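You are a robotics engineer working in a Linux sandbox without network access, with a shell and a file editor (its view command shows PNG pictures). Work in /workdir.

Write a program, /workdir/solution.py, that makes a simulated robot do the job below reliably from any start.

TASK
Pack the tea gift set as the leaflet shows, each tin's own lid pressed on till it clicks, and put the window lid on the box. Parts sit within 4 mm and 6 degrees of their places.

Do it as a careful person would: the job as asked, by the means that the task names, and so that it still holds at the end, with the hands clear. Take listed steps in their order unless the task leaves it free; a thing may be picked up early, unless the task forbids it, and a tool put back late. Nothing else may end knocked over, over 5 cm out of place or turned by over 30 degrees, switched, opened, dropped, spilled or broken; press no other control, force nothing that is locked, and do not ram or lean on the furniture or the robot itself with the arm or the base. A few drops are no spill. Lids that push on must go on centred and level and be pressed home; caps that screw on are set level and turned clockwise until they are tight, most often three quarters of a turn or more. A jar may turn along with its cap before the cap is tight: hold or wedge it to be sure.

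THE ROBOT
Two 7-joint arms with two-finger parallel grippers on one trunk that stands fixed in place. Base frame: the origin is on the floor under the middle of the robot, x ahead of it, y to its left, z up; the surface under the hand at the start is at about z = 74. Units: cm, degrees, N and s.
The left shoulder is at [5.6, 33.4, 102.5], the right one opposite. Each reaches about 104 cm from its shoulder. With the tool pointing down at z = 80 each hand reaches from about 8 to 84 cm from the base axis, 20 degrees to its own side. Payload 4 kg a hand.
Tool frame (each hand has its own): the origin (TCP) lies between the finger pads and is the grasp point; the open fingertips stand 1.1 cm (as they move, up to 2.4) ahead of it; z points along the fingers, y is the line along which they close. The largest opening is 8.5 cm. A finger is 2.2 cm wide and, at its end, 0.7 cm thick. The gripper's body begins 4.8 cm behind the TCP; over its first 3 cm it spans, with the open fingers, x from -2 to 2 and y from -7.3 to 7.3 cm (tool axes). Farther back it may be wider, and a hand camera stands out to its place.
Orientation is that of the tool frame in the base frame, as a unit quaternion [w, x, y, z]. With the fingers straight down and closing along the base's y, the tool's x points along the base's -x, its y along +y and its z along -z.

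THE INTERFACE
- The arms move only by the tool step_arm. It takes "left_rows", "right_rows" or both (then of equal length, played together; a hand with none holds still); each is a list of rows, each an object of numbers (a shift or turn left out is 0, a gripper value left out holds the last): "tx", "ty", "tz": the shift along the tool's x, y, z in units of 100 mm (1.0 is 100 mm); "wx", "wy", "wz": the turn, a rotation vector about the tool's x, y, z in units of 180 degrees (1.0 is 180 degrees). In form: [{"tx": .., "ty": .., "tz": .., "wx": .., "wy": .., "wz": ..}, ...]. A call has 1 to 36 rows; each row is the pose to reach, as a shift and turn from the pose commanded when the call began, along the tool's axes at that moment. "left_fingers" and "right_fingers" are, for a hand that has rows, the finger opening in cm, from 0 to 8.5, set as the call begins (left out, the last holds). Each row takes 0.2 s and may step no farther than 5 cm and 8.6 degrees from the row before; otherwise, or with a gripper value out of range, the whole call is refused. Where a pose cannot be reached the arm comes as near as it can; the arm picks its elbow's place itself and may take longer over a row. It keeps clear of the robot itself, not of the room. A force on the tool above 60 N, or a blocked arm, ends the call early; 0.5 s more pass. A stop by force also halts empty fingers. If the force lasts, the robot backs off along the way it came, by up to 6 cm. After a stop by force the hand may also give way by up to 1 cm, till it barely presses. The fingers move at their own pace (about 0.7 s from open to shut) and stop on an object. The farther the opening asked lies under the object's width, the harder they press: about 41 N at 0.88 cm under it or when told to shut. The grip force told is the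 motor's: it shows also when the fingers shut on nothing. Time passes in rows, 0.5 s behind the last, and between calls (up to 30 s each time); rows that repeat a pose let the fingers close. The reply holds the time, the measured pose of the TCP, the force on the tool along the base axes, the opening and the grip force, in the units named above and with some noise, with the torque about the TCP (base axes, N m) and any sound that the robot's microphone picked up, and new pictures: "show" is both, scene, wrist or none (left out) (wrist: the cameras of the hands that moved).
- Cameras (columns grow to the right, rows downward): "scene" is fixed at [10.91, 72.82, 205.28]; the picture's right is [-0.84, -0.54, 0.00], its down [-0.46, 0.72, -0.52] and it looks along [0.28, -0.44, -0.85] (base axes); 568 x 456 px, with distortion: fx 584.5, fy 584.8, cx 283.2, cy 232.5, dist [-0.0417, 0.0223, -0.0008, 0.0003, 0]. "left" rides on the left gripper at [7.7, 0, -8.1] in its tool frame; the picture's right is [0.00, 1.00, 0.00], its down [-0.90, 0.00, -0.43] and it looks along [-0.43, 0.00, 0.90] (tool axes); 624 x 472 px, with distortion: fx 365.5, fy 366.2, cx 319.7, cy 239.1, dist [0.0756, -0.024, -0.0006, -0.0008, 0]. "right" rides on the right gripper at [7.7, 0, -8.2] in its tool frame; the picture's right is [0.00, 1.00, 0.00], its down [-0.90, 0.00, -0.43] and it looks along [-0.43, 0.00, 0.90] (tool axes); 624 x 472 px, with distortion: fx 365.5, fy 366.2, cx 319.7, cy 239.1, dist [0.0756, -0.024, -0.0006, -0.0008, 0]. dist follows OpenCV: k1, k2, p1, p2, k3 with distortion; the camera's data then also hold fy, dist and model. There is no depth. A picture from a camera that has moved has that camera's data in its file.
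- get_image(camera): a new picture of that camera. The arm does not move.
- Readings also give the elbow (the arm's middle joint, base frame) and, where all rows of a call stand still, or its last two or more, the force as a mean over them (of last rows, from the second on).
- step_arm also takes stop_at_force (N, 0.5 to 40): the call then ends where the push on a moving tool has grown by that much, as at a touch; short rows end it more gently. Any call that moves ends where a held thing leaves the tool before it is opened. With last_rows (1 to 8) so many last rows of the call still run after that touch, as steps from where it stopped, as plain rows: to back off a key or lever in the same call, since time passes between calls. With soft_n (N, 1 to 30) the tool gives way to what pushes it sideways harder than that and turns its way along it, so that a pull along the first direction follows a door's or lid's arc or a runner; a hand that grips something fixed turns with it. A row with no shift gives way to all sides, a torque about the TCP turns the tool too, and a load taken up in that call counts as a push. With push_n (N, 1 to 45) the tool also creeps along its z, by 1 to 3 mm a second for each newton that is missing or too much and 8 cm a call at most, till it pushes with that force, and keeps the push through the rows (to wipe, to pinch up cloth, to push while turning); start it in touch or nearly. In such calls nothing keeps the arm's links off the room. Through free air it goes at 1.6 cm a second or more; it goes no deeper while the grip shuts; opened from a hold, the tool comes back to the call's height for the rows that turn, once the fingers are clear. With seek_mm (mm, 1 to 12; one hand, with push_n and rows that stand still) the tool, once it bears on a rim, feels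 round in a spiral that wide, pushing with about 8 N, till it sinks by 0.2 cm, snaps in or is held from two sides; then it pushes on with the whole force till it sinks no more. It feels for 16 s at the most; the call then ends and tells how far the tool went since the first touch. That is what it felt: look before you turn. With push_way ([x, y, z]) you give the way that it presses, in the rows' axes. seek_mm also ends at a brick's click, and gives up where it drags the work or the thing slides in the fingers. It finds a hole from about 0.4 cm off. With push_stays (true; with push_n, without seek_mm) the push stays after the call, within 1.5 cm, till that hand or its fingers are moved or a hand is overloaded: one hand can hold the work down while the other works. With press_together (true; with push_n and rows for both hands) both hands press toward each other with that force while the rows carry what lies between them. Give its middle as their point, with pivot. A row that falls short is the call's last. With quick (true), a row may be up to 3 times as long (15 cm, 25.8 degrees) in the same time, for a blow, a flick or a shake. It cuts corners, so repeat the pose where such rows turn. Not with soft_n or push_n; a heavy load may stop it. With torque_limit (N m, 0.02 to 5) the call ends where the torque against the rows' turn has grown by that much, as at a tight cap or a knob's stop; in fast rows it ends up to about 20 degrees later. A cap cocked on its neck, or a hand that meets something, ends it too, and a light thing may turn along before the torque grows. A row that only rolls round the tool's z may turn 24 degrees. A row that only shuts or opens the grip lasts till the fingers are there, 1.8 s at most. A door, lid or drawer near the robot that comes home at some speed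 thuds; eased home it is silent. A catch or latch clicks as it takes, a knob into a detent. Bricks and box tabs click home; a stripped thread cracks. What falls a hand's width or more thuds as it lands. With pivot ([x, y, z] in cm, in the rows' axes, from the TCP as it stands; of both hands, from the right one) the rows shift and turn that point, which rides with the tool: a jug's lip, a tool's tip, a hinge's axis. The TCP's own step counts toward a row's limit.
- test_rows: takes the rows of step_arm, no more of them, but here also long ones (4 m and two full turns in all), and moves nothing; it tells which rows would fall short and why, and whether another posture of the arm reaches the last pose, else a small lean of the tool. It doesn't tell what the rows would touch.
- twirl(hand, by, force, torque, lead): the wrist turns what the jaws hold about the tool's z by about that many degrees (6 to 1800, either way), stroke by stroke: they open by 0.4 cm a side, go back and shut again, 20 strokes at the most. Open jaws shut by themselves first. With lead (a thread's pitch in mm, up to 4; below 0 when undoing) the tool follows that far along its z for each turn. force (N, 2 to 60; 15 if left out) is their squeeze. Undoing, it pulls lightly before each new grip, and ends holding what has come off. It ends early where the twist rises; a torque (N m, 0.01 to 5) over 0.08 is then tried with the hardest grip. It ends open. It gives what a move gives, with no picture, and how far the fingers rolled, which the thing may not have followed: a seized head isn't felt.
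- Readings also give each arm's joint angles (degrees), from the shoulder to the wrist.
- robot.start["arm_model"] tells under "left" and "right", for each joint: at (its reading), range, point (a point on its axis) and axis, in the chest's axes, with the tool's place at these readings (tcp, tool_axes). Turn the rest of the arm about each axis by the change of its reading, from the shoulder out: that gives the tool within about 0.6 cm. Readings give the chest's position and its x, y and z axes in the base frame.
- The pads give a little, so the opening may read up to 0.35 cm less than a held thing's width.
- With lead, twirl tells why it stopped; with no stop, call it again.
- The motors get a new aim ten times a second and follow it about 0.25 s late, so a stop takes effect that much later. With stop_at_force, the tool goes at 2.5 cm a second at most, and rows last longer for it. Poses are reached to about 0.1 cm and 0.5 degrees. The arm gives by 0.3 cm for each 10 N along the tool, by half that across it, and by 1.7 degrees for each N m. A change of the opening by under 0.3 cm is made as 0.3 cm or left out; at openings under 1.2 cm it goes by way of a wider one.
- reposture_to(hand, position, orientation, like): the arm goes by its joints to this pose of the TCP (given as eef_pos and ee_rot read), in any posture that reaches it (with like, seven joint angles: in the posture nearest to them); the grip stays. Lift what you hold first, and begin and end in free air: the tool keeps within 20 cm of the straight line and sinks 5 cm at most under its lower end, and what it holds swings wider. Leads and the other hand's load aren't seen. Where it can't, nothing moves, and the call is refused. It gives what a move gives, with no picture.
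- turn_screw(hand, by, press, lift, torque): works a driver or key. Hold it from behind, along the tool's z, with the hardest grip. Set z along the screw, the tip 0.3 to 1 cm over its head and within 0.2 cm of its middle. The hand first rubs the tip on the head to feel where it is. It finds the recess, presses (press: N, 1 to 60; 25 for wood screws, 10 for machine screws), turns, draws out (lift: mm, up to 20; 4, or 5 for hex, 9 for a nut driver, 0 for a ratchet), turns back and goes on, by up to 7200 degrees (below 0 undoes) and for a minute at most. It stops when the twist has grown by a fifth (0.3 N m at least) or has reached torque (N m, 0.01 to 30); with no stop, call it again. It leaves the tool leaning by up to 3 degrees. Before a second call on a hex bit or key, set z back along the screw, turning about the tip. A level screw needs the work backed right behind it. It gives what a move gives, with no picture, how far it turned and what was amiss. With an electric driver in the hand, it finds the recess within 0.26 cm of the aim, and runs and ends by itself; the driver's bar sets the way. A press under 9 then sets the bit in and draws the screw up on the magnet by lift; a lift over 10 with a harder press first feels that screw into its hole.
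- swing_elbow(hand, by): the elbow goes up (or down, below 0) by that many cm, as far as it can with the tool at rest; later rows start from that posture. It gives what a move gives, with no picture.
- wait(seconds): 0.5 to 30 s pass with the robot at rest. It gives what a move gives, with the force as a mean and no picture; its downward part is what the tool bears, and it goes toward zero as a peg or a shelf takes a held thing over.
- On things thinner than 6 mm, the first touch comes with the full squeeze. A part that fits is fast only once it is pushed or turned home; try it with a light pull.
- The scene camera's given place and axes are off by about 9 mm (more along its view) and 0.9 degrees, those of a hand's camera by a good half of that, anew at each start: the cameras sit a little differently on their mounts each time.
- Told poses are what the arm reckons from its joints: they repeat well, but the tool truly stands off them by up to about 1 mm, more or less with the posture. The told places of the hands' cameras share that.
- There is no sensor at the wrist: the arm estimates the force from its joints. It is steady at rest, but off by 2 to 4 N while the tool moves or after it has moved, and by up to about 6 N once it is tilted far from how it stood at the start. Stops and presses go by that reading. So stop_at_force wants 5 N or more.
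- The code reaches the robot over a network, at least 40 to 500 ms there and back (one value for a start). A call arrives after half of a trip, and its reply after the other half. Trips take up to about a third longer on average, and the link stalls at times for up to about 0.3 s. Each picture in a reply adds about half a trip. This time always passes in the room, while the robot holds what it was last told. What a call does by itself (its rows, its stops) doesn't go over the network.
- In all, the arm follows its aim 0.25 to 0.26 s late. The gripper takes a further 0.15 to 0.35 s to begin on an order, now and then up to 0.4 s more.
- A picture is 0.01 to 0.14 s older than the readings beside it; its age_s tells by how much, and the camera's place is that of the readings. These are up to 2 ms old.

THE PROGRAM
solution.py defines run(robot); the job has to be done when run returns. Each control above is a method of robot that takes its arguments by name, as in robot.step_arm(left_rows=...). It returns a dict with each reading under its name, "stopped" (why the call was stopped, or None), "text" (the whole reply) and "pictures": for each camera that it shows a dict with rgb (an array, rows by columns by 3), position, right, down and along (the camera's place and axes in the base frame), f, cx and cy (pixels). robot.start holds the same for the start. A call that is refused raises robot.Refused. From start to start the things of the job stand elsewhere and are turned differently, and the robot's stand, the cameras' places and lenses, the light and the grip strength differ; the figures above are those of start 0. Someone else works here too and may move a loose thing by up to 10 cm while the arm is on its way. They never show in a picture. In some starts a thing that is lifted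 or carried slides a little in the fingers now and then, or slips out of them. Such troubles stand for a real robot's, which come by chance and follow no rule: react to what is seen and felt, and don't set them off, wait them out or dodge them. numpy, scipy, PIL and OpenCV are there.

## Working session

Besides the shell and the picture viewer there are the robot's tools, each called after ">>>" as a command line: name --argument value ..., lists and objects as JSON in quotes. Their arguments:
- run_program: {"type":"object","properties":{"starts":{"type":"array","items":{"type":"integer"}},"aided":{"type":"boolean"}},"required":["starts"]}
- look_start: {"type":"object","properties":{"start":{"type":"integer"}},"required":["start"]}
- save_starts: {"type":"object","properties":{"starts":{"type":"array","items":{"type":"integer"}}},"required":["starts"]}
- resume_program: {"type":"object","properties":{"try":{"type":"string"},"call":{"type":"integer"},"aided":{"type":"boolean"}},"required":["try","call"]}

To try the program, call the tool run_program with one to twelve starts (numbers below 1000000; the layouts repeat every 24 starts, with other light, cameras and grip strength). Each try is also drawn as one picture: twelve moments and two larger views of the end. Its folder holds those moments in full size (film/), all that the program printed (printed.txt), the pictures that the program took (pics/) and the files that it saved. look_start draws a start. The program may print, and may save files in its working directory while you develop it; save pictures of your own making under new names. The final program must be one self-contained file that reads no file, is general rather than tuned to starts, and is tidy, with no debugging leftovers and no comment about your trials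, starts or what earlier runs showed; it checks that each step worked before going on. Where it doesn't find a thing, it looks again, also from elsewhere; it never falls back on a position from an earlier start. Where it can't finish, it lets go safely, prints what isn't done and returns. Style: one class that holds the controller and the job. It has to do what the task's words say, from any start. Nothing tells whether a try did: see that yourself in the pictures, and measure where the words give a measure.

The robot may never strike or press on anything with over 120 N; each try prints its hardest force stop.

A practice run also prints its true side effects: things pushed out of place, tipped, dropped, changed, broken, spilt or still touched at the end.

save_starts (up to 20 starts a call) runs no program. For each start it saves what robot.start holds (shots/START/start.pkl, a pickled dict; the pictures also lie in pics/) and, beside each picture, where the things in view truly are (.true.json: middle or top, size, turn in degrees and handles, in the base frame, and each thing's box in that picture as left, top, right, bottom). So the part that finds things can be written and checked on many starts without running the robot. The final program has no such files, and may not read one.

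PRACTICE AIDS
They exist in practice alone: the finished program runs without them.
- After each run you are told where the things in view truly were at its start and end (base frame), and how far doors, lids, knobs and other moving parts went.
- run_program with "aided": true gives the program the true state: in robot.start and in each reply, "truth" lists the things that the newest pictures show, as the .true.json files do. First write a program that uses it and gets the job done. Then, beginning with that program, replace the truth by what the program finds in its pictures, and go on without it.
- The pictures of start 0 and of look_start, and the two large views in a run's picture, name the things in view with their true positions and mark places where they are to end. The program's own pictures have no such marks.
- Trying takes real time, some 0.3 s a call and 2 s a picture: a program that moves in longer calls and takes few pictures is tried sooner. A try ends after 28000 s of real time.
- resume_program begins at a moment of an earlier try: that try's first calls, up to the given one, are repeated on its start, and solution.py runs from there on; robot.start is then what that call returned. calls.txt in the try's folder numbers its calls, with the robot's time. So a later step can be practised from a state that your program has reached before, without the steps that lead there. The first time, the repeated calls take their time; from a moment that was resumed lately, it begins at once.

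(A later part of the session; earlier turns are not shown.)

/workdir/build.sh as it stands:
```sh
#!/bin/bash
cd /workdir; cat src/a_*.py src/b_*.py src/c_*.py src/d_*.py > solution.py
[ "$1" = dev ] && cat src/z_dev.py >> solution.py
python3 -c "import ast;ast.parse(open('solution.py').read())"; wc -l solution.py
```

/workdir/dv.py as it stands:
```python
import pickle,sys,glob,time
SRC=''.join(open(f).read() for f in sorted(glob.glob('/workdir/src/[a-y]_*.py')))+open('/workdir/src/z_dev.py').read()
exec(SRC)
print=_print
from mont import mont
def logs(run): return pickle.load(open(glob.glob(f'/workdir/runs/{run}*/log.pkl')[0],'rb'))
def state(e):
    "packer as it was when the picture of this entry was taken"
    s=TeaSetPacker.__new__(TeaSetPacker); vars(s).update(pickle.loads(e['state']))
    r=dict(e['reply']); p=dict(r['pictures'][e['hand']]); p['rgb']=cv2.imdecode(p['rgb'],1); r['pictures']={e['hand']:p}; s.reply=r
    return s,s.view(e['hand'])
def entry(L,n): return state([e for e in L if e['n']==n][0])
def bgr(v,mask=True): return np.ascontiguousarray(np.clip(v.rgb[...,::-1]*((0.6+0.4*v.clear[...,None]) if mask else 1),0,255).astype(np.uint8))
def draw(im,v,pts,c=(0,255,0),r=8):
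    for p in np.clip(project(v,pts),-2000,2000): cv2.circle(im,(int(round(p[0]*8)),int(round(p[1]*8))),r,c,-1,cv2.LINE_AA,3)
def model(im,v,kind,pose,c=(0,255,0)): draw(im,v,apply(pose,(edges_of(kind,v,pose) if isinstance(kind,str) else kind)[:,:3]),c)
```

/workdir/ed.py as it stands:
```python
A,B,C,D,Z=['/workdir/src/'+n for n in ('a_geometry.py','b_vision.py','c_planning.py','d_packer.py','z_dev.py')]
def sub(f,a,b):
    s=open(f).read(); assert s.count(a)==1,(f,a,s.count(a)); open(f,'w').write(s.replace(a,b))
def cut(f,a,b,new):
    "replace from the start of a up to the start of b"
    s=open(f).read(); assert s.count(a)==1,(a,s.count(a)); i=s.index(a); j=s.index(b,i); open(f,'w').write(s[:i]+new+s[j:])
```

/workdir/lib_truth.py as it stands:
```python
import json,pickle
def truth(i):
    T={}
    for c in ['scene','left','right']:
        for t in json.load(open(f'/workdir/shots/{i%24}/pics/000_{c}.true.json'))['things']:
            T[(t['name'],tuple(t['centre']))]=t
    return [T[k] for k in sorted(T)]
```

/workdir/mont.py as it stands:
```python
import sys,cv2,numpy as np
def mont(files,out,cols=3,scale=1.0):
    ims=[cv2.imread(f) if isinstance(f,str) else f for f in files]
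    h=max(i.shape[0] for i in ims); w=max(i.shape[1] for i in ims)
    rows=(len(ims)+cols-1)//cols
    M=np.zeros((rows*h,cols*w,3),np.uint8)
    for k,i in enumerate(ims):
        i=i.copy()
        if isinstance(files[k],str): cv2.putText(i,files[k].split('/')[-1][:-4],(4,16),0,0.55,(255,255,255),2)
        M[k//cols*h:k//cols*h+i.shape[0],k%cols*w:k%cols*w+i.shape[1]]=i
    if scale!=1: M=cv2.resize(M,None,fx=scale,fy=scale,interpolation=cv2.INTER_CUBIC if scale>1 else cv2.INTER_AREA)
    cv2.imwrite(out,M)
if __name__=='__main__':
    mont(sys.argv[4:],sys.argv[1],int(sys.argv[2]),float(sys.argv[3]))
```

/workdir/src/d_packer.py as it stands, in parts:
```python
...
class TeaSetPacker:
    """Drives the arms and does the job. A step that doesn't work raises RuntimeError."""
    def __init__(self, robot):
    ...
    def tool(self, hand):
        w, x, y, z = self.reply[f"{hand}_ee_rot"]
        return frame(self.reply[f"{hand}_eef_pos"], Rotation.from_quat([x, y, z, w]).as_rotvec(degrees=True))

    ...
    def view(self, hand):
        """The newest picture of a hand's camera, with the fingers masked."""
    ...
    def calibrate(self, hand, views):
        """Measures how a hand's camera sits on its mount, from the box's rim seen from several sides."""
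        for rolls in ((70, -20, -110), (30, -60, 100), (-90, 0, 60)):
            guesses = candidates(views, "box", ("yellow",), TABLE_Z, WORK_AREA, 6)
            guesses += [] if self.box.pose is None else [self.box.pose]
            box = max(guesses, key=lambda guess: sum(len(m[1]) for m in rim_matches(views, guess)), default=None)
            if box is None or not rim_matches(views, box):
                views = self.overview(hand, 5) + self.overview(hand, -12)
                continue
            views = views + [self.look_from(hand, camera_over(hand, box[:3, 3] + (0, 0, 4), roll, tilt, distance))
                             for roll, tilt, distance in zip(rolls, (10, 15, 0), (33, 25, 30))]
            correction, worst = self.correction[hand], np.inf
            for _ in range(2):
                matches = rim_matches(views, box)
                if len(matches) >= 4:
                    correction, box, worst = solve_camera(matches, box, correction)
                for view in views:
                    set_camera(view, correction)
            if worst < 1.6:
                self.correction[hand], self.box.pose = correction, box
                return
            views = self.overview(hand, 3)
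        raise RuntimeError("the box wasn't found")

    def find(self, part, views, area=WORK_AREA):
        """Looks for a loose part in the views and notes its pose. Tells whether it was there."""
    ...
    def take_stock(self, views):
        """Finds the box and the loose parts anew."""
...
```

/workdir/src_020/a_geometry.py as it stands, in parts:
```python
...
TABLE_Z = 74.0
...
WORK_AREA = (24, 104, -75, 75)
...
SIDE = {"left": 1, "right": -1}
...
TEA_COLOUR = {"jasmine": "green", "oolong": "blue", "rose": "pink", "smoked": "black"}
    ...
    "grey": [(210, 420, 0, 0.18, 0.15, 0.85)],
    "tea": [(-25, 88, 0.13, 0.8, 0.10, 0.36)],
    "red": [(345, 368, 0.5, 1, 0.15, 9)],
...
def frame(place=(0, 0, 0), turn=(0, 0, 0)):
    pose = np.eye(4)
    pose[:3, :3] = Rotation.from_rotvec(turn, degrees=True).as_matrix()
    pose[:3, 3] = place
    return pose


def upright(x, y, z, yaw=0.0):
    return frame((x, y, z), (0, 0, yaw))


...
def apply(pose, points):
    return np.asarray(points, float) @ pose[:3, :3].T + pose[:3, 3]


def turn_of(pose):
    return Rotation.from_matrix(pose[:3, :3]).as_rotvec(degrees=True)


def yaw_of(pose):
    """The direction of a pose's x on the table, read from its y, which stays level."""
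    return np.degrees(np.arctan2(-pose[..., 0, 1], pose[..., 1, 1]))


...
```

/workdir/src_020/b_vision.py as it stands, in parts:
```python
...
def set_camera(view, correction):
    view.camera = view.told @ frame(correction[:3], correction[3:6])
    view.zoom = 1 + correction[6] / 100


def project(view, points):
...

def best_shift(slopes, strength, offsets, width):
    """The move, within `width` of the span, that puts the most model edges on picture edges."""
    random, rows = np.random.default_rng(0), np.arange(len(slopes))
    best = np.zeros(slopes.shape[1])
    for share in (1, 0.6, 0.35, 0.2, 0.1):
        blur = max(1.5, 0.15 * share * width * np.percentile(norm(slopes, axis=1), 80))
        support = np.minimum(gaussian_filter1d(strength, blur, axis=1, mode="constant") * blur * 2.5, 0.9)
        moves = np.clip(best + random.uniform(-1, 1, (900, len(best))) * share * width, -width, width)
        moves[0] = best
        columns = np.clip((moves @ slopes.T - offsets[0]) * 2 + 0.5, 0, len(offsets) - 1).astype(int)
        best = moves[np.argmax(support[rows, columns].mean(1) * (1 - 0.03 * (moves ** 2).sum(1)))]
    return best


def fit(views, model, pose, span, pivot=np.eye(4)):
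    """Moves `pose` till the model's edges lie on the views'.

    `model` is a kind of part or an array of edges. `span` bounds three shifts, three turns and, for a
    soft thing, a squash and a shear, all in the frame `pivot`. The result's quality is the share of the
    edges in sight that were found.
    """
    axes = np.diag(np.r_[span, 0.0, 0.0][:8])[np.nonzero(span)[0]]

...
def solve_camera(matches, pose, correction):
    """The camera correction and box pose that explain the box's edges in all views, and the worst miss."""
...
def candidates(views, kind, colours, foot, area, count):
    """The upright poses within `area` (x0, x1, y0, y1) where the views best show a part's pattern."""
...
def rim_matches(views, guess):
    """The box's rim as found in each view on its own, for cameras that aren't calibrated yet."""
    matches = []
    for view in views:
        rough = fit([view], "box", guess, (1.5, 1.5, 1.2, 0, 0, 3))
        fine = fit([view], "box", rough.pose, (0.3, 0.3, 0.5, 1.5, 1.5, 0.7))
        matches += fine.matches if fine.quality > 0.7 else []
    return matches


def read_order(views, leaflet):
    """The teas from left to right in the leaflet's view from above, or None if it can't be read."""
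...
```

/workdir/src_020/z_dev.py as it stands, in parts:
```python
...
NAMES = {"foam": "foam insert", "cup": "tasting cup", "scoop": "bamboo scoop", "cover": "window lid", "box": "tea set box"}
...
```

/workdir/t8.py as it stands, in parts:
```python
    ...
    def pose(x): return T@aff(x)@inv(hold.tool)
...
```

```bash
cd /workdir && cat >> dv.py <<'E'
def surveys(only=None):
    "yields (name, {hand: [replies: 4 overview + 3 close]}, truth list)"
    from lib_truth import truth
    seen=set()
    for f in sorted(glob.glob('/workdir/runs/*/log.pkl'),reverse=True):
        name=f.split('/')[-2]; n=int(name.split('start')[1])
        if n in seen or int(name[:3])<15 or (only and n not in only): continue
        L=pickle.load(open(f,'rb')); S={}
        for h in SIDE:
            es=[e for e in L if e['hand']==h][:7]
            if len(es)<7 or es[0]['n']>40 or abs(es[0]['reply'][h+'_eef_pos'][2]-111.3)>1: continue
            S[h]=[]
            for e in es:
                r=dict(e['reply']); p=dict(r['pictures'][h]); p['rgb']=cv2.imdecode(p['rgb'],1); r['pictures']={h:p}; S[h].append(r)
        if not S or L[0]['n']>10: continue
        seen.add(n); yield name,S,truth(n)
    for i in (0,1,2,3,5,7,11,13,17,19,21,22):
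        if only and i not in only: continue
        X=pickle.load(open(f'/workdir/runs/008_start{i}/shots.pkl','rb'))
        yield f'008_start{i}',{h:[r for t,hh,r in X if hh==h] for h in SIDE},truth(i)
def offline():
    s=TeaSetPacker.__new__(TeaSetPacker)
    s.tool=lambda h: TeaSetPacker.tool(s,h)
    class R: start={f'{h}_{k}':v for h in SIDE for k,v in (('ee_rot',[0,0,1,0]),('eef_pos',[50,0,100]))}
    TeaSetPacker.__init__(s,R); return s
def view_of(s,r,h): s.reply=r; return s.view(h)
E
cat > t13.py <<'E'
from dv import *
rng=np.random.default_rng(1)
extra=float(sys.argv[1])
for name,S,T in surveys():
    box=[t for t in T if t['name']=='tea set box'][0]
    for h in S:
        s=offline()
        err=frame(rng.normal(0,extra,3),rng.normal(0,extra,3))
        V=[view_of(s,r,h) for r in S[h]]
        for v in V: v.told=v.told@err; set_camera(v,np.zeros(7))
        it=iter(V[4:]); s.look_from=lambda *a: next(it)
        def no(*a): raise RuntimeError('again')
        s.overview=no
        t0=time.time()
        try:
            s.calibrate(h,V[:4]); c=s.correction[h]
            print(name,h,'cam',c,'box',s.box.pose[:2,3]-box['centre'][:2],f"{(yaw_of(s.box.pose)-box['yaw']+90)%180-90:.1f}",f'{time.time()-t0:.1f}s')
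        except (RuntimeError,StopIteration) as e: print(name,h,'FAIL',e,err[:3,3],turn_of(err))
E
python3 t13.py 0 2>&1 | cut -c1-150
```

```text
020_start110 left cam [ 0.2  -0.3   0.08 -0.07 -0.24  0.05 -0.06] box [-0.13 -0.19] -0.1 1.6s
020_start110 right cam [ 0.13 -0.03  0.81 -0.54  0.21  0.48 -0.28] box [ 0.18 -0.03] 0.0 1.7s
020_start108 left cam [-0.17  0.31 -1.13  0.08 -0.02  0.24  0.06] box [ 0.01 -0.15] -0.3 1.9s
020_start108 right cam [ 0.71 -0.36  0.1  -0.43 -0.71 -0.3  -0.04] box [ 0.12 -0.19] -0.3 2.4s
020_start107 left cam [ 0.6  -0.04  0.18 -0.07 -0.09 -0.35  0.06] box [-0.04 -0.11] 0.3 1.7s
020_start107 right cam [ 0.14 -0.72  0.51 -0.33  0.26 -0.07 -0.11] box [ 0.03 -0.25] 0.2 2.0s
020_start105 left cam [ 0.01  0.11  0.3  -0.17 -0.27  0.19 -0.05] box [-0.05 -0.14] -0.0 2.0s
020_start105 right cam [-0.14  0.56 -0.88 -0.47 -0.11 -0.37 -0.03] box [ 0.19 -0.18] -0.0 2.0s
020_start104 left FAIL again [0. 0. 0.] [0. 0. 0.]
020_start102 left cam [-0.34 -0.52  0.48 -0.68 -0.19  0.14 -0.01] box [-0.01  0.01] -0.1 1.9s
020_start102 right cam [ 0.02 -0.02  0.27  0.21 -0.05  0.08 -0.16] box [-0.12  0.02] -0.1 2.2s
016_start109 left FAIL again [0. 0. 0.] [0. 0. 0.]
016_start109 right cam [ 0.34  0.2   0.04 -0.15  0.47  0.86  0.06] box [-0.08  0.1 ] 0.2 2.1s
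016_start106 left cam [ 0.62  0.08  0.07 -0.12  0.05  0.02 -0.02] box [-0.14 -0.08] -0.0 2.4s
016_start106 right cam [ 0.46 -0.32 -0.36  0.05 -0.3  -0.05 -0.16] box [-0.07 -0.07] 0.1 2.2s
016_start103 left cam [-0.28  0.48 -0.37 -0.4   0.1  -0.32 -0.09] box [0.07 0.  ] 0.2 2.1s
016_start103 right cam [ 0.2   0.24  0.92 -0.33  0.08  0.03 -0.28] box [-0.13  0.01] 0.2 2.1s
015_start4 left cam [-0.14  0.22  0.67  0.13  0.13  0.45 -0.28] box [-0.09 -0.03] 0.3 2.1s
015_start4 right cam [-0.07  0.    0.96 -0.31  0.35  0.15 -0.03] box [-0.01  0.01] 0.4 2.1s
015_start1 left cam [ 0.29  0.12 -0.99 -0.08 -0.33 -0.   -0.08] box [-0.14 -0.06] -0.2 1.9s
015_start1 right cam [-0.09 -0.22  0.18  0.14 -0.2  -0.48  0.07] box [ 0.05 -0.16] -0.1 1.7s
008_start0 left cam [-0.04  0.07  0.69 -0.17  0.2  -1.26  0.07] box [-0.   -0.11] 0.2 2.1s
008_start0 right cam [ 0.27 -0.43  0.13  0.67 -0.29  0.23  0.08] box [ 0.07 -0.18] 0.2 1.5s
008_start1 left cam [ 0.3   0.14 -0.91 -0.03 -0.31 -0.   -0.43] box [-0.15 -0.08] -0.1 2.1s
008_start1 right cam [-0.16 -0.17  0.25  0.22 -0.12 -0.45 -0.2 ] box [ 0.05 -0.17] -0.1 2.3s
008_start2 left cam [ 0.05 -0.47 -1.11 -0.64 -0.09  0.18  0.02] box [-0.05 -0.07] 0.4 1.8s
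008_start2 right cam [-0.76 -0.02  0.08 -0.31  0.03  0.21 -0.04] box [ 0.07 -0.18] 0.4 1.9s
008_start3 left cam [-0.26 -0.18 -0.39 -0.2  -0.02 -0.02 -0.01] box [0.16 0.08] 0.3 1.9s
008_start3 right cam [-0.15  0.01  0.31  0.41  0.15 -0.01  0.09] box [0.13 0.15] 0.1 1.6s
008_start5 left cam [-0.2   0.15 -0.03 -0.2  -0.11  0.09  0.14] box [-0.11 -0.09] -0.3 2.2s
008_start5 right cam [-0.45 -0.05  0.47  0.26 -0.41 -0.15  0.19] box [ 0.15 -0.08] -0.5 1.4s
008_start7 left cam [-0.03 -0.07 -0.8  -0.69  0.12  0.2   0.05] box [-0.04  0.03] 0.3 2.1s
008_start7 right cam [ 0.03 -0.3  -0.83  0.41  0.08 -0.01 -0.36] box [-0.   -0.09] 0.2 2.2s
008_start11 left cam [ 0.05 -0.17 -0.1   0.1   0.32  0.09  0.09] box [ 0.03 -0.08] 0.2 1.8s
008_start11 right cam [-0.28  0.46 -0.96 -0.11  0.04 -0.24  0.13] box [ 0.1 -0.1] 0.2 2.3s
008_start13 left cam [ 0.03 -0.45  0.   -0.42  0.19 -0.43  0.09] box [0.07 0.1 ] 0.2 2.2s
008_start13 right cam [ 0.41 -0.17  0.49  0.12  0.29  0.   -0.27] box [-0.12  0.13] 0.3 2.1s
008_start17 left cam [-0.69  0.25 -0.7  -0.12  0.58  0.02 -0.16] box [-0.06 -0.06] -0.3 1.8s
008_start17 right cam [-0.15  0.08  0.34  0.18  0.11 -0.35 -0.09] box [0.12 0.1 ] -0.1 2.3s
008_start19 left cam [-0.16 -0.24  0.99 -0.73  0.02 -0.11  0.03] box [-0.06 -0.03] -0.0 1.7s
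008_start19 right cam [ 0.59 -0.95  0.21  0.02  0.28 -0.12 -0.12] box [ 0.07 -0.17] -0.0 1.6s
008_start21 left cam [ 0.14  0.39 -0.78  0.08  0.21 -0.49 -0.03] box [0.08 0.05] -0.3 2.0s
008_start21 right cam [ 0.7  -0.09 -0.44 -0.38  0.01 -0.39 -0.2 ] box [-0.08 -0.14] -0.2 1.7s
008_start22 left cam [-0.11  0.27 -0.87  0.53  0.11 -0.45  0.02] box [-0.01 -0.1 ] 0.2 1.5s
008_start22 right cam [ 0.18  0.07  1.38 -0.1  -0.37 -0.28 -0.28] box [0.06 0.  ] 0.1 1.8s
```

```bash
cd /workdir && cat > t14.py <<'E'
from dv import *
for name,S,T in surveys([104,109]):
    h='left'; s=offline(); V=[view_of(s,r,h) for r in S[h]]
    t=[t for t in T if t['name']=='tea set box'][0]
    guesses = candidates(V[:4], "box", ("yellow",), TABLE_Z, WORK_AREA, 6)
    box = max(guesses, key=lambda guess: sum(len(m[1]) for m in rim_matches(V[:4], guess)))
    print(name,box[:2,3]-t['centre'][:2],yaw_of(box),t['yaw'])
    for v in V:
        out=[]
        for sh in ((0,0,0),(1.5,0,0),(-1.5,0,0),(0,1.5,0),(0,-1.5,0)):
            r=fit([v],'box',box@frame(sh),(1.5,1.5,1.2,0,0,3)); f=fit([v],'box',r.pose,(0.3,0.3,0.5,1.5,1.5,0.7))
            out.append(f"{r.quality:.2f}/{f.quality:.2f} {(inv(box)@f.pose)[:3,3].round(1)}")
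        print('  ',' | '.join(out), len(f.matches[0][1]) if f.matches else 0)
    M=rim_matches(V,box); c,b,w=solve_camera(M,box,np.zeros(7)); print(len(M),c,w)
E
python3 t14.py
```

```text
020_start104 [-0.1 -0.8] 78.0 -101.0
   1.00/1.00 [0.2 0.2 0.1] | 1.00/1.00 [0.4 0.3 0.4] | 1.00/0.98 [ 0.1 -0.  -0.2] | 1.00/1.00 [0.4 0.4 0.5] | 1.00/1.00 [ 0.1 -0.1 -0.3] 58
   0.99/0.99 [-0.1 -0.2  0. ] | 0.99/0.99 [-0.1 -0.2  0. ] | 0.99/0.99 [-0.1 -0.2  0. ] | 0.99/0.99 [-0.1 -0.2  0. ] | 0.99/0.99 [-0.1 -0.2  0. ] 154
   0.98/0.98 [ 0. -0. -0.] | 0.98/0.98 [0.1 0.  0.1] | 0.98/0.98 [-0.   0.  -0.2] | 0.98/0.98 [ 0.1  0.  -0. ] | 0.98/0.98 [ 0. -0. -0.] 63
   1.00/1.00 [-0.  -0.1  0. ] | 1.00/1.00 [-0.  -0.1  0. ] | 0.82/0.82 [-1.5 -0.1  0. ] | 1.00/1.00 [-0.  -0.1  0. ] | 1.00/1.00 [-0.  -0.1  0. ] 182
   1.00/1.00 [ 0.4 -0.6 -0.1] | 1.00/1.00 [ 0.4 -0.6 -0.1] | 0.75/1.00 [ 0.4 -0.6 -0.1] | 0.35/0.35 [ 0.4  1.3 -0.1] | 1.00/1.00 [ 0.4 -0.6 -0.1] 225
   1.00/1.00 [ 0.2  0.4 -0. ] | 1.00/1.00 [ 0.2  0.4 -0. ] | 1.00/1.00 [ 0.2  0.4 -0. ] | 0.74/0.74 [-0.2  0.6 -0.7] | 0.74/0.74 [-0.3  0.2 -1. ] 149
   0.79/0.79 [ 0.   0.6 -0.1] | 1.00/1.00 [ 1.2  0.6 -0.1] | 0.76/0.76 [-2.2  0.6 -0.1] | 0.79/0.79 [ 0.   0.6 -0.1] | 0.58/0.58 [ 1.   0.1 -1.4] 126
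7 [-0.64 -0.01 -0.06 -0.09 -0.09 -0.29 -0.09] 1.7146364119632704
016_start109 [-0.8  0. ] 89.99999999999999 -90.0
   1.00/1.00 [-0.5  0.3 -0.3] | 1.00/1.00 [-0.5  0.3 -0.2] | 1.00/1.00 [-0.6  0.2 -0.3] | 1.00/1.00 [-0.5  0.3 -0.2] | 1.00/1.00 [-0.5  0.2 -0.3] 64
   1.00/1.00 [-0.3  0.1  0.2] | 1.00/1.00 [0.1 0.1 0.8] | 0.97/0.97 [-0.6  0.2 -0.3] | 1.00/1.00 [-0.3  0.2  0.1] | 1.00/1.00 [-0.2  0.   0.4] 31
   0.98/0.99 [-0.2 -0.1  0.3] | 0.99/0.99 [-0.2 -0.1  0.3] | 0.98/0.99 [-0.2 -0.1  0.3] | 0.99/0.99 [-0.2 -0.1  0.3] | 0.98/0.98 [-0.2 -0.1  0.4] 131
   1.00/1.00 [-0.4 -0.1  0. ] | 0.69/0.69 [ 1.9 -0.1 -0. ] | 1.00/1.00 [-0.4 -0.1  0. ] | 1.00/1.00 [-0.3 -0.1  0. ] | 1.00/1.00 [-0.4 -0.1  0. ] 240
   1.00/1.00 [-0.7 -0.6  0.2] | 0.74/0.74 [ 0.2 -0.6  0.2] | 0.75/0.75 [-2.9 -0.6  0.3] | 0.59/0.59 [-0.1 -0.1 -1.6] | 1.00/1.00 [-0.7 -0.6  0.2] 236
   1.00/1.00 [ 0.3 -0.1  0.1] | 0.74/0.74 [ 1.5 -0.2  0.2] | 0.79/0.79 [-2.7 -0.1  0.1] | 0.77/0.77 [-0.1  0.1 -0.6] | 1.00/1.00 [ 0.3 -0.1  0.1] 184
   1.00/1.00 [ 0.8 -1.1  0.4] | 0.70/0.77 [ 1.3 -1.1  0.4] | 0.74/0.74 [-0.3 -1.1  0.4] | 0.46/0.46 [ 0.8 -0.3  0.4] | 0.74/0.75 [-0.2 -1.1  0.4] 170
7 [-0.5  -0.48 -0.04  0.37  0.14 -0.35  0.5 ] 1.7813024655301832
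```

```bash
cd /workdir && cat > t14.py <<'E'
from dv import *
for name,S,T in surveys():
  for h in S:
    s=offline(); V=[view_of(s,r,h) for r in S[h]]
    t=[t for t in T if t['name']=='tea set box'][0]
    box=upright(*t['centre'][:2],74,t['yaw']); c=np.zeros(7)
    for _ in range(2):
        M=rim_matches(V,box); c,box,w=solve_camera(M,box,c)
        for v in V: set_camera(v,c)
    print(name,h,len(M),[round(float(np.percentile(abs(((project(v,apply(box,p))-px)*n).sum(1)),70)),2) for v,p,px,n in M])
E
python3 t14.py
```

```text
020_start110 left 7 [0.38, 0.54, 0.34, 0.53, 0.31, 0.18, 0.25]
020_start110 right 7 [0.7, 0.49, 0.36, 0.39, 0.37, 0.29, 0.31]
020_start108 left 5 [0.36, 0.28, 0.17, 0.14, 0.16]
020_start108 right 7 [0.63, 0.66, 0.62, 0.85, 0.47, 0.22, 0.5]
020_start107 left 5 [0.66, 0.78, 0.51, 0.21, 0.47]
020_start107 right 7 [0.3, 0.41, 0.17, 0.38, 0.26, 0.12, 0.26]
020_start105 left 7 [0.22, 0.28, 0.39, 0.38, 0.21, 0.15, 0.16]
020_start105 right 7 [0.63, 0.38, 0.33, 0.51, 0.23, 0.11, 0.2]
020_start104 left 7 [1.7, 0.97, 0.79, 0.8, 0.51, 0.23, 0.47]
020_start102 left 5 [0.24, 0.29, 0.14, 0.23, 0.17]
020_start102 right 7 [0.48, 0.4, 0.42, 0.65, 0.21, 0.08, 0.18]
016_start109 left 7 [1.79, 1.11, 0.66, 0.69, 0.35, 0.39, 0.35]
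016_start109 right 7 [0.64, 0.59, 0.48, 0.44, 0.32, 0.17, 0.25]
016_start106 left 7 [0.28, 0.31, 0.25, 0.2, 0.14, 0.22, 0.13]
016_start106 right 7 [0.39, 0.43, 0.39, 0.37, 0.25, 0.18, 0.2]
016_start103 left 7 [0.66, 0.29, 0.36, 0.28, 0.16, 0.19, 0.17]
016_start103 right 7 [0.3, 0.3, 0.43, 0.33, 0.22, 0.13, 0.2]
015_start4 left 7 [0.6, 0.52, 0.48, 0.46, 0.27, 0.18, 0.22]
015_start4 right 7 [1.68, 0.63, 0.52, 0.5, 0.35, 0.31, 0.23]
015_start1 left 7 [0.54, 0.37, 0.38, 0.37, 0.18, 0.2, 0.2]
015_start1 right 7 [0.59, 0.45, 0.64, 0.47, 0.36, 0.19, 0.38]
008_start0 left 7 [0.36, 0.45, 0.45, 0.42, 0.19, 0.18, 0.3]
008_start0 right 5 [0.3, 0.24, 0.12, 0.21, 0.24]
008_start1 left 7 [1.11, 0.68, 0.58, 0.48, 0.29, 0.18, 0.2]
008_start1 right 7 [0.66, 1.02, 0.85, 0.59, 0.38, 0.24, 0.36]
008_start2 left 6 [0.56, 0.29, 0.31, 0.11, 0.24, 0.18]
008_start2 right 7 [0.48, 0.43, 0.42, 0.37, 0.33, 0.23, 0.22]
008_start3 left 5 [0.46, 0.42, 0.23, 0.16, 0.25]
008_start3 right 6 [0.42, 0.81, 0.63, 0.38, 0.16, 0.45]
008_start5 left 7 [0.7, 0.54, 0.66, 0.75, 0.33, 0.43, 0.29]
008_start5 right 4 [0.3, 0.28, 0.24, 0.21]
008_start7 left 7 [0.44, 0.56, 0.72, 0.54, 0.42, 0.21, 0.33]
008_start7 right 7 [1.11, 0.63, 0.6, 0.74, 0.39, 0.09, 0.25]
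008_start11 left 5 [0.42, 0.39, 0.39, 0.2, 0.28]
008_start11 right 7 [0.71, 0.57, 0.28, 0.72, 0.26, 0.28, 0.32]
008_start13 left 7 [0.23, 0.43, 0.29, 0.18, 0.23, 0.26, 0.19]
008_start13 right 7 [0.64, 0.78, 0.65, 0.55, 0.4, 0.22, 0.36]
008_start17 left 5 [0.59, 0.47, 0.29, 0.14, 0.25]
008_start17 right 7 [0.86, 0.31, 0.36, 0.46, 0.23, 0.26, 0.23]
008_start19 left 7 [0.35, 0.35, 0.25, 0.34, 0.36, 0.19, 0.18]
008_start19 right 5 [0.31, 0.25, 0.19, 0.23, 0.14]
008_start21 left 7 [0.13, 0.22, 0.46, 0.32, 0.4, 0.33, 0.23]
008_start21 right 5 [0.37, 0.33, 0.33, 0.13, 0.24]
008_start22 left 6 [0.4, 0.33, 0.38, 0.19, 0.15, 0.27]
008_start22 right 6 [0.52, 0.33, 0.46, 0.25, 0.14, 0.23]
```

```bash
cd /workdir && python3 - <<'E'
from ed import *
cut(B,'def best_shift(','def fit(','''def best_shift(slopes, strength, offsets, width):
    """The move, within `width` of the span, that puts the most model edges on picture edges."""
    random, rows = np.random.default_rng(0), np.arange(len(slopes))
    best = np.zeros(slopes.shape[1])
    scans = np.vstack([np.outer(np.linspace(-2, 2, 81), axis) for axis in np.eye(len(best))])
    for share in (1, 0.6, 0.35, 0.2, 0.1):
        blur = max(1.5, 0.15 * share * width * np.percentile(norm(slopes, axis=1), 80))
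        support = np.minimum(gaussian_filter1d(strength, blur, axis=1, mode="constant") * blur * 2.5, 0.9)
        tries = np.vstack([scans, random.uniform(-share, share, (700, len(best)))])
        moves = np.clip(best + tries * width, -width, width)
        columns = np.clip((moves @ slopes.T - offsets[0]) * 2 + 0.5, 0, len(offsets) - 1).astype(int)
        best = moves[np.argmax(support[rows, columns].mean(1) * (1 - 0.03 * (moves ** 2).sum(1)))]
    return best


''')
sub(D,'if worst < 1.6:','if worst < 3:')
sub(B,'rough = fit([view], "box", guess, (1.5, 1.5, 1.2, 0, 0, 3))','rough = fit([view], "box", guess, (2.2, 2.2, 1.5, 0, 0, 3))')
sub(A,'"tea": [(-25, 88, 0.13, 0.8, 0.10, 0.36)],','"tea": [(-25, 88, 0.13, 0.8, 0.10, 0.36), (0, 360, 0, 0.2, 0, 0.27)],')
E
python3 t13.py 0 | grep -c FAIL;  python3 t13.py 0.5 | awk '/FAIL/{print} {n++} END{print n}';  python3 t13.py 0.8 | cut -c1-150 | tail -22; cat t2.py
```

```text
0
008_start5 right FAIL again [ 0.25  0.08 -0.47] [ 1.44  0.44 -0.57]
45
008_start1 left cam [ 0.29  1.04 -0.06 -1.2  -0.27  0.04 -0.42] box [-0.15 -0.08] -0.1 2.0s
008_start1 right cam [-0.58  0.16  0.43 -0.11 -0.35  0.47 -0.2 ] box [ 0.05 -0.17] -0.1 1.8s
008_start2 left cam [-0.61  0.02 -0.26  0.08  0.22 -1.12  0.02] box [-0.05 -0.07] 0.4 1.8s
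008_start2 right cam [ 0.16 -0.15  1.79 -0.31 -0.69  0.4  -0.05] box [ 0.07 -0.18] 0.4 1.6s
008_start3 left cam [ 0.26 -0.37 -0.94 -0.72 -1.58 -0.17  0.  ] box [0.16 0.08] 0.3 1.2s
008_start3 right cam [ 0.33  0.11  0.37  0.33  0.17 -0.15  0.09] box [0.13 0.15] 0.1 1.4s
008_start5 left cam [ 1.12 -0.54  0.43  0.74 -0.61 -0.97  0.16] box [-0.11 -0.09] -0.3 1.9s
008_start5 right FAIL again [ 0.39  0.13 -0.75] [ 2.3   0.7  -0.91]
008_start7 left cam [ 0.59 -0.15  0.44 -0.82  0.49 -0.77  0.06] box [-0.04  0.03] 0.3 1.8s
008_start7 right cam [-0.72  1.88 -0.83  1.69 -0.81 -0.14 -0.38] box [-0.   -0.09] 0.2 1.9s
008_start11 left cam [-0.4   0.65 -1.56 -1.5   1.17 -0.21  0.04] box [ 0.03 -0.08] 0.2 1.4s
008_start11 right cam [ 0.26  0.48  0.04 -1.61  0.81 -0.    0.14] box [ 0.1 -0.1] 0.2 1.9s
008_start13 left cam [-0.37  0.06  0.19  0.02  0.29  0.5   0.09] box [0.07 0.1 ] 0.2 1.9s
008_start13 right cam [ 0.77 -0.01  0.75  0.08  0.52 -0.6  -0.27] box [-0.12  0.13] 0.3 1.7s
008_start17 left cam [-0.43  0.36 -0.15  0.3   1.59 -0.39 -0.17] box [-0.06 -0.06] -0.3 1.7s
008_start17 right cam [ 0.75  0.7   0.05 -0.14  0.43  1.26 -0.09] box [0.12 0.1 ] -0.0 2.0s
008_start19 left cam [-0.47 -0.43  2.13 -1.35  0.57  0.79  0.03] box [-0.06 -0.03] -0.0 1.6s
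008_start19 right cam [ 0.51 -0.81  0.05  1.31 -1.16  0.37 -0.15] box [ 0.07 -0.17] -0.0 1.5s
008_start21 left cam [ 1.37 -0.1  -0.5  -0.17  0.48 -0.45 -0.03] box [0.08 0.05] -0.3 1.6s
008_start21 right cam [ 0.5   0.5  -0.98 -0.01  0.7  -0.45 -0.2 ] box [-0.08 -0.14] -0.2 1.4s
008_start22 left cam [-0.48  0.45 -0.18  0.02  1.51  0.36  0.02] box [-0.01 -0.1 ] 0.2 1.3s
008_start22 right cam [ 0.12  1.16  1.36 -0.06 -1.09  0.45 -0.28] box [0.06 0.  ] 0.1 1.5s
from off1 import *
C=pickle.load(open('cal008.pkl','rb'))
def kind_of(n):
    k={'bamboo scoop':'scoop','foam insert':'foam','tasting cup':'cup','tea set box':'box','window lid':'cover'}.get(n)
    if k: return k,None
    if n.endswith('tea tin'): return 'tin',n.split()[0]
    if n.endswith('tin lid'): return 'lid',n.split()[0]
    return 'leaflet',None
if __name__=='__main__':
  for i in C:
    S=pickle.load(open(f'runs/008_start{i}/shots.pkl','rb'))
    V=[mk(r,h,C[i][h]) for t,h,r in S if t=='survey']
    T=truth(i); out=[];t0=time.time()
    for kind,tea in [('foam',None),('cover',None),('box',None),('leaflet',None),('scoop',None),('cup',None)]+[(k,t) for k in('tin','lid') for t in TEA_COLOUR]:
        P=locate(Record(kind=kind,tea=tea),V,AREA)
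        tt=[t for t in T if kind_of(t['name'])==(kind,tea)]
        if kind=='leaflet':
            out.append(f"leaf {[(p[:2,3].round(1).tolist(),round(yaw_of(p))) for p in P[:1]]} {[(t['centre'],t['yaw']) for t in tt]} {read_order(V,P[0]) if P else None}");continue
        e=[round(float(min([norm(p[:2,3]-t['centre'][:2]) for t in tt]+[99])),1) for p in P]
        n=3 if kind=='cup' else 1
        if len(e)<n or max(e[:n])>0.25 or max(e)>1: out.append(f"{kind} {tea} {e}")
    print(i,out,round(time.time()-t0,1))
```

```bash
cd /workdir && cat > t15.py <<'E'
from dv import *
def name_of(p): return NAMES.get(p.kind) or (f"{p.tea} tea tin" if p.kind=="tin" else f"{p.tea} tin lid")
for name,S,T in surveys([int(a) for a in sys.argv[1:]]):
    if len(S)<2: continue
    s=offline(); views=[]
    for h in S:
        V=[view_of(s,r,h) for r in S[h]]
        it=iter(V[4:]); s.look_from=lambda *a: next(it)
        s.calibrate(h,V[:4]); views+=V[:4]
    t0=time.time()
    ok=s.find(s.leaflet,views); order=read_order(views,s.leaflet.pose)
    s.take_stock(views); out=[]; qs={}
    for p in s.parts:
        if p.pose is None: out.append(p.name+' MISSING'); continue
        e=min(norm(p.pose[:2,3]-t['centre'][:2]) for t in T if t['name']==name_of(p))
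        q=fit(views,p.kind,p.pose,(0.2,0.2,0,0,0,0)).quality
        if e>0.35 or q<0.6: out.append(f'{p.name} e{e:.1f} q{q:.2f}')
    print(name,order==list(TEA_COLOUR) or order,out,f'{time.time()-t0:.0f}s')
E
python3 t15.py
```

```text
020_start110 True ['smoked tin e0.1 q0.60', 'rose lid e0.1 q0.57'] 9s
020_start108 True [] 10s
020_start107 True [] 9s
020_start105 True [] 9s
020_start102 True [] 9s
016_start109 True ['oolong tin e0.2 q0.59'] 10s
016_start106 True [] 10s
016_start103 True [] 10s
015_start4 True ['oolong tin e0.1 q0.60'] 10s
015_start1 True [] 10s
008_start0 True [] 9s
008_start1 True [] 10s
008_start2 True [] 10s
008_start3 True [] 10s
008_start5 True [] 10s
008_start7 True [] 11s
008_start11 True [] 10s
008_start13 True [] 11s
008_start17 True ['cup 1 e41.7 q0.92'] 10s
008_start19 True [] 11s
008_start21 True [] 10s
008_start22 True ['rose tin e0.2 q0.58'] 12s
```

```bash
cd /workdir && python3 - <<'E'
from lib_truth import truth
print([ (t['centre']) for t in truth(17) if t['name']=='tasting cup'])
E
./build.sh dev
```

```text
[[70.6, 5.3, 75.9], [78.4, 26.7, 75.9]]
1373 solution.py
```

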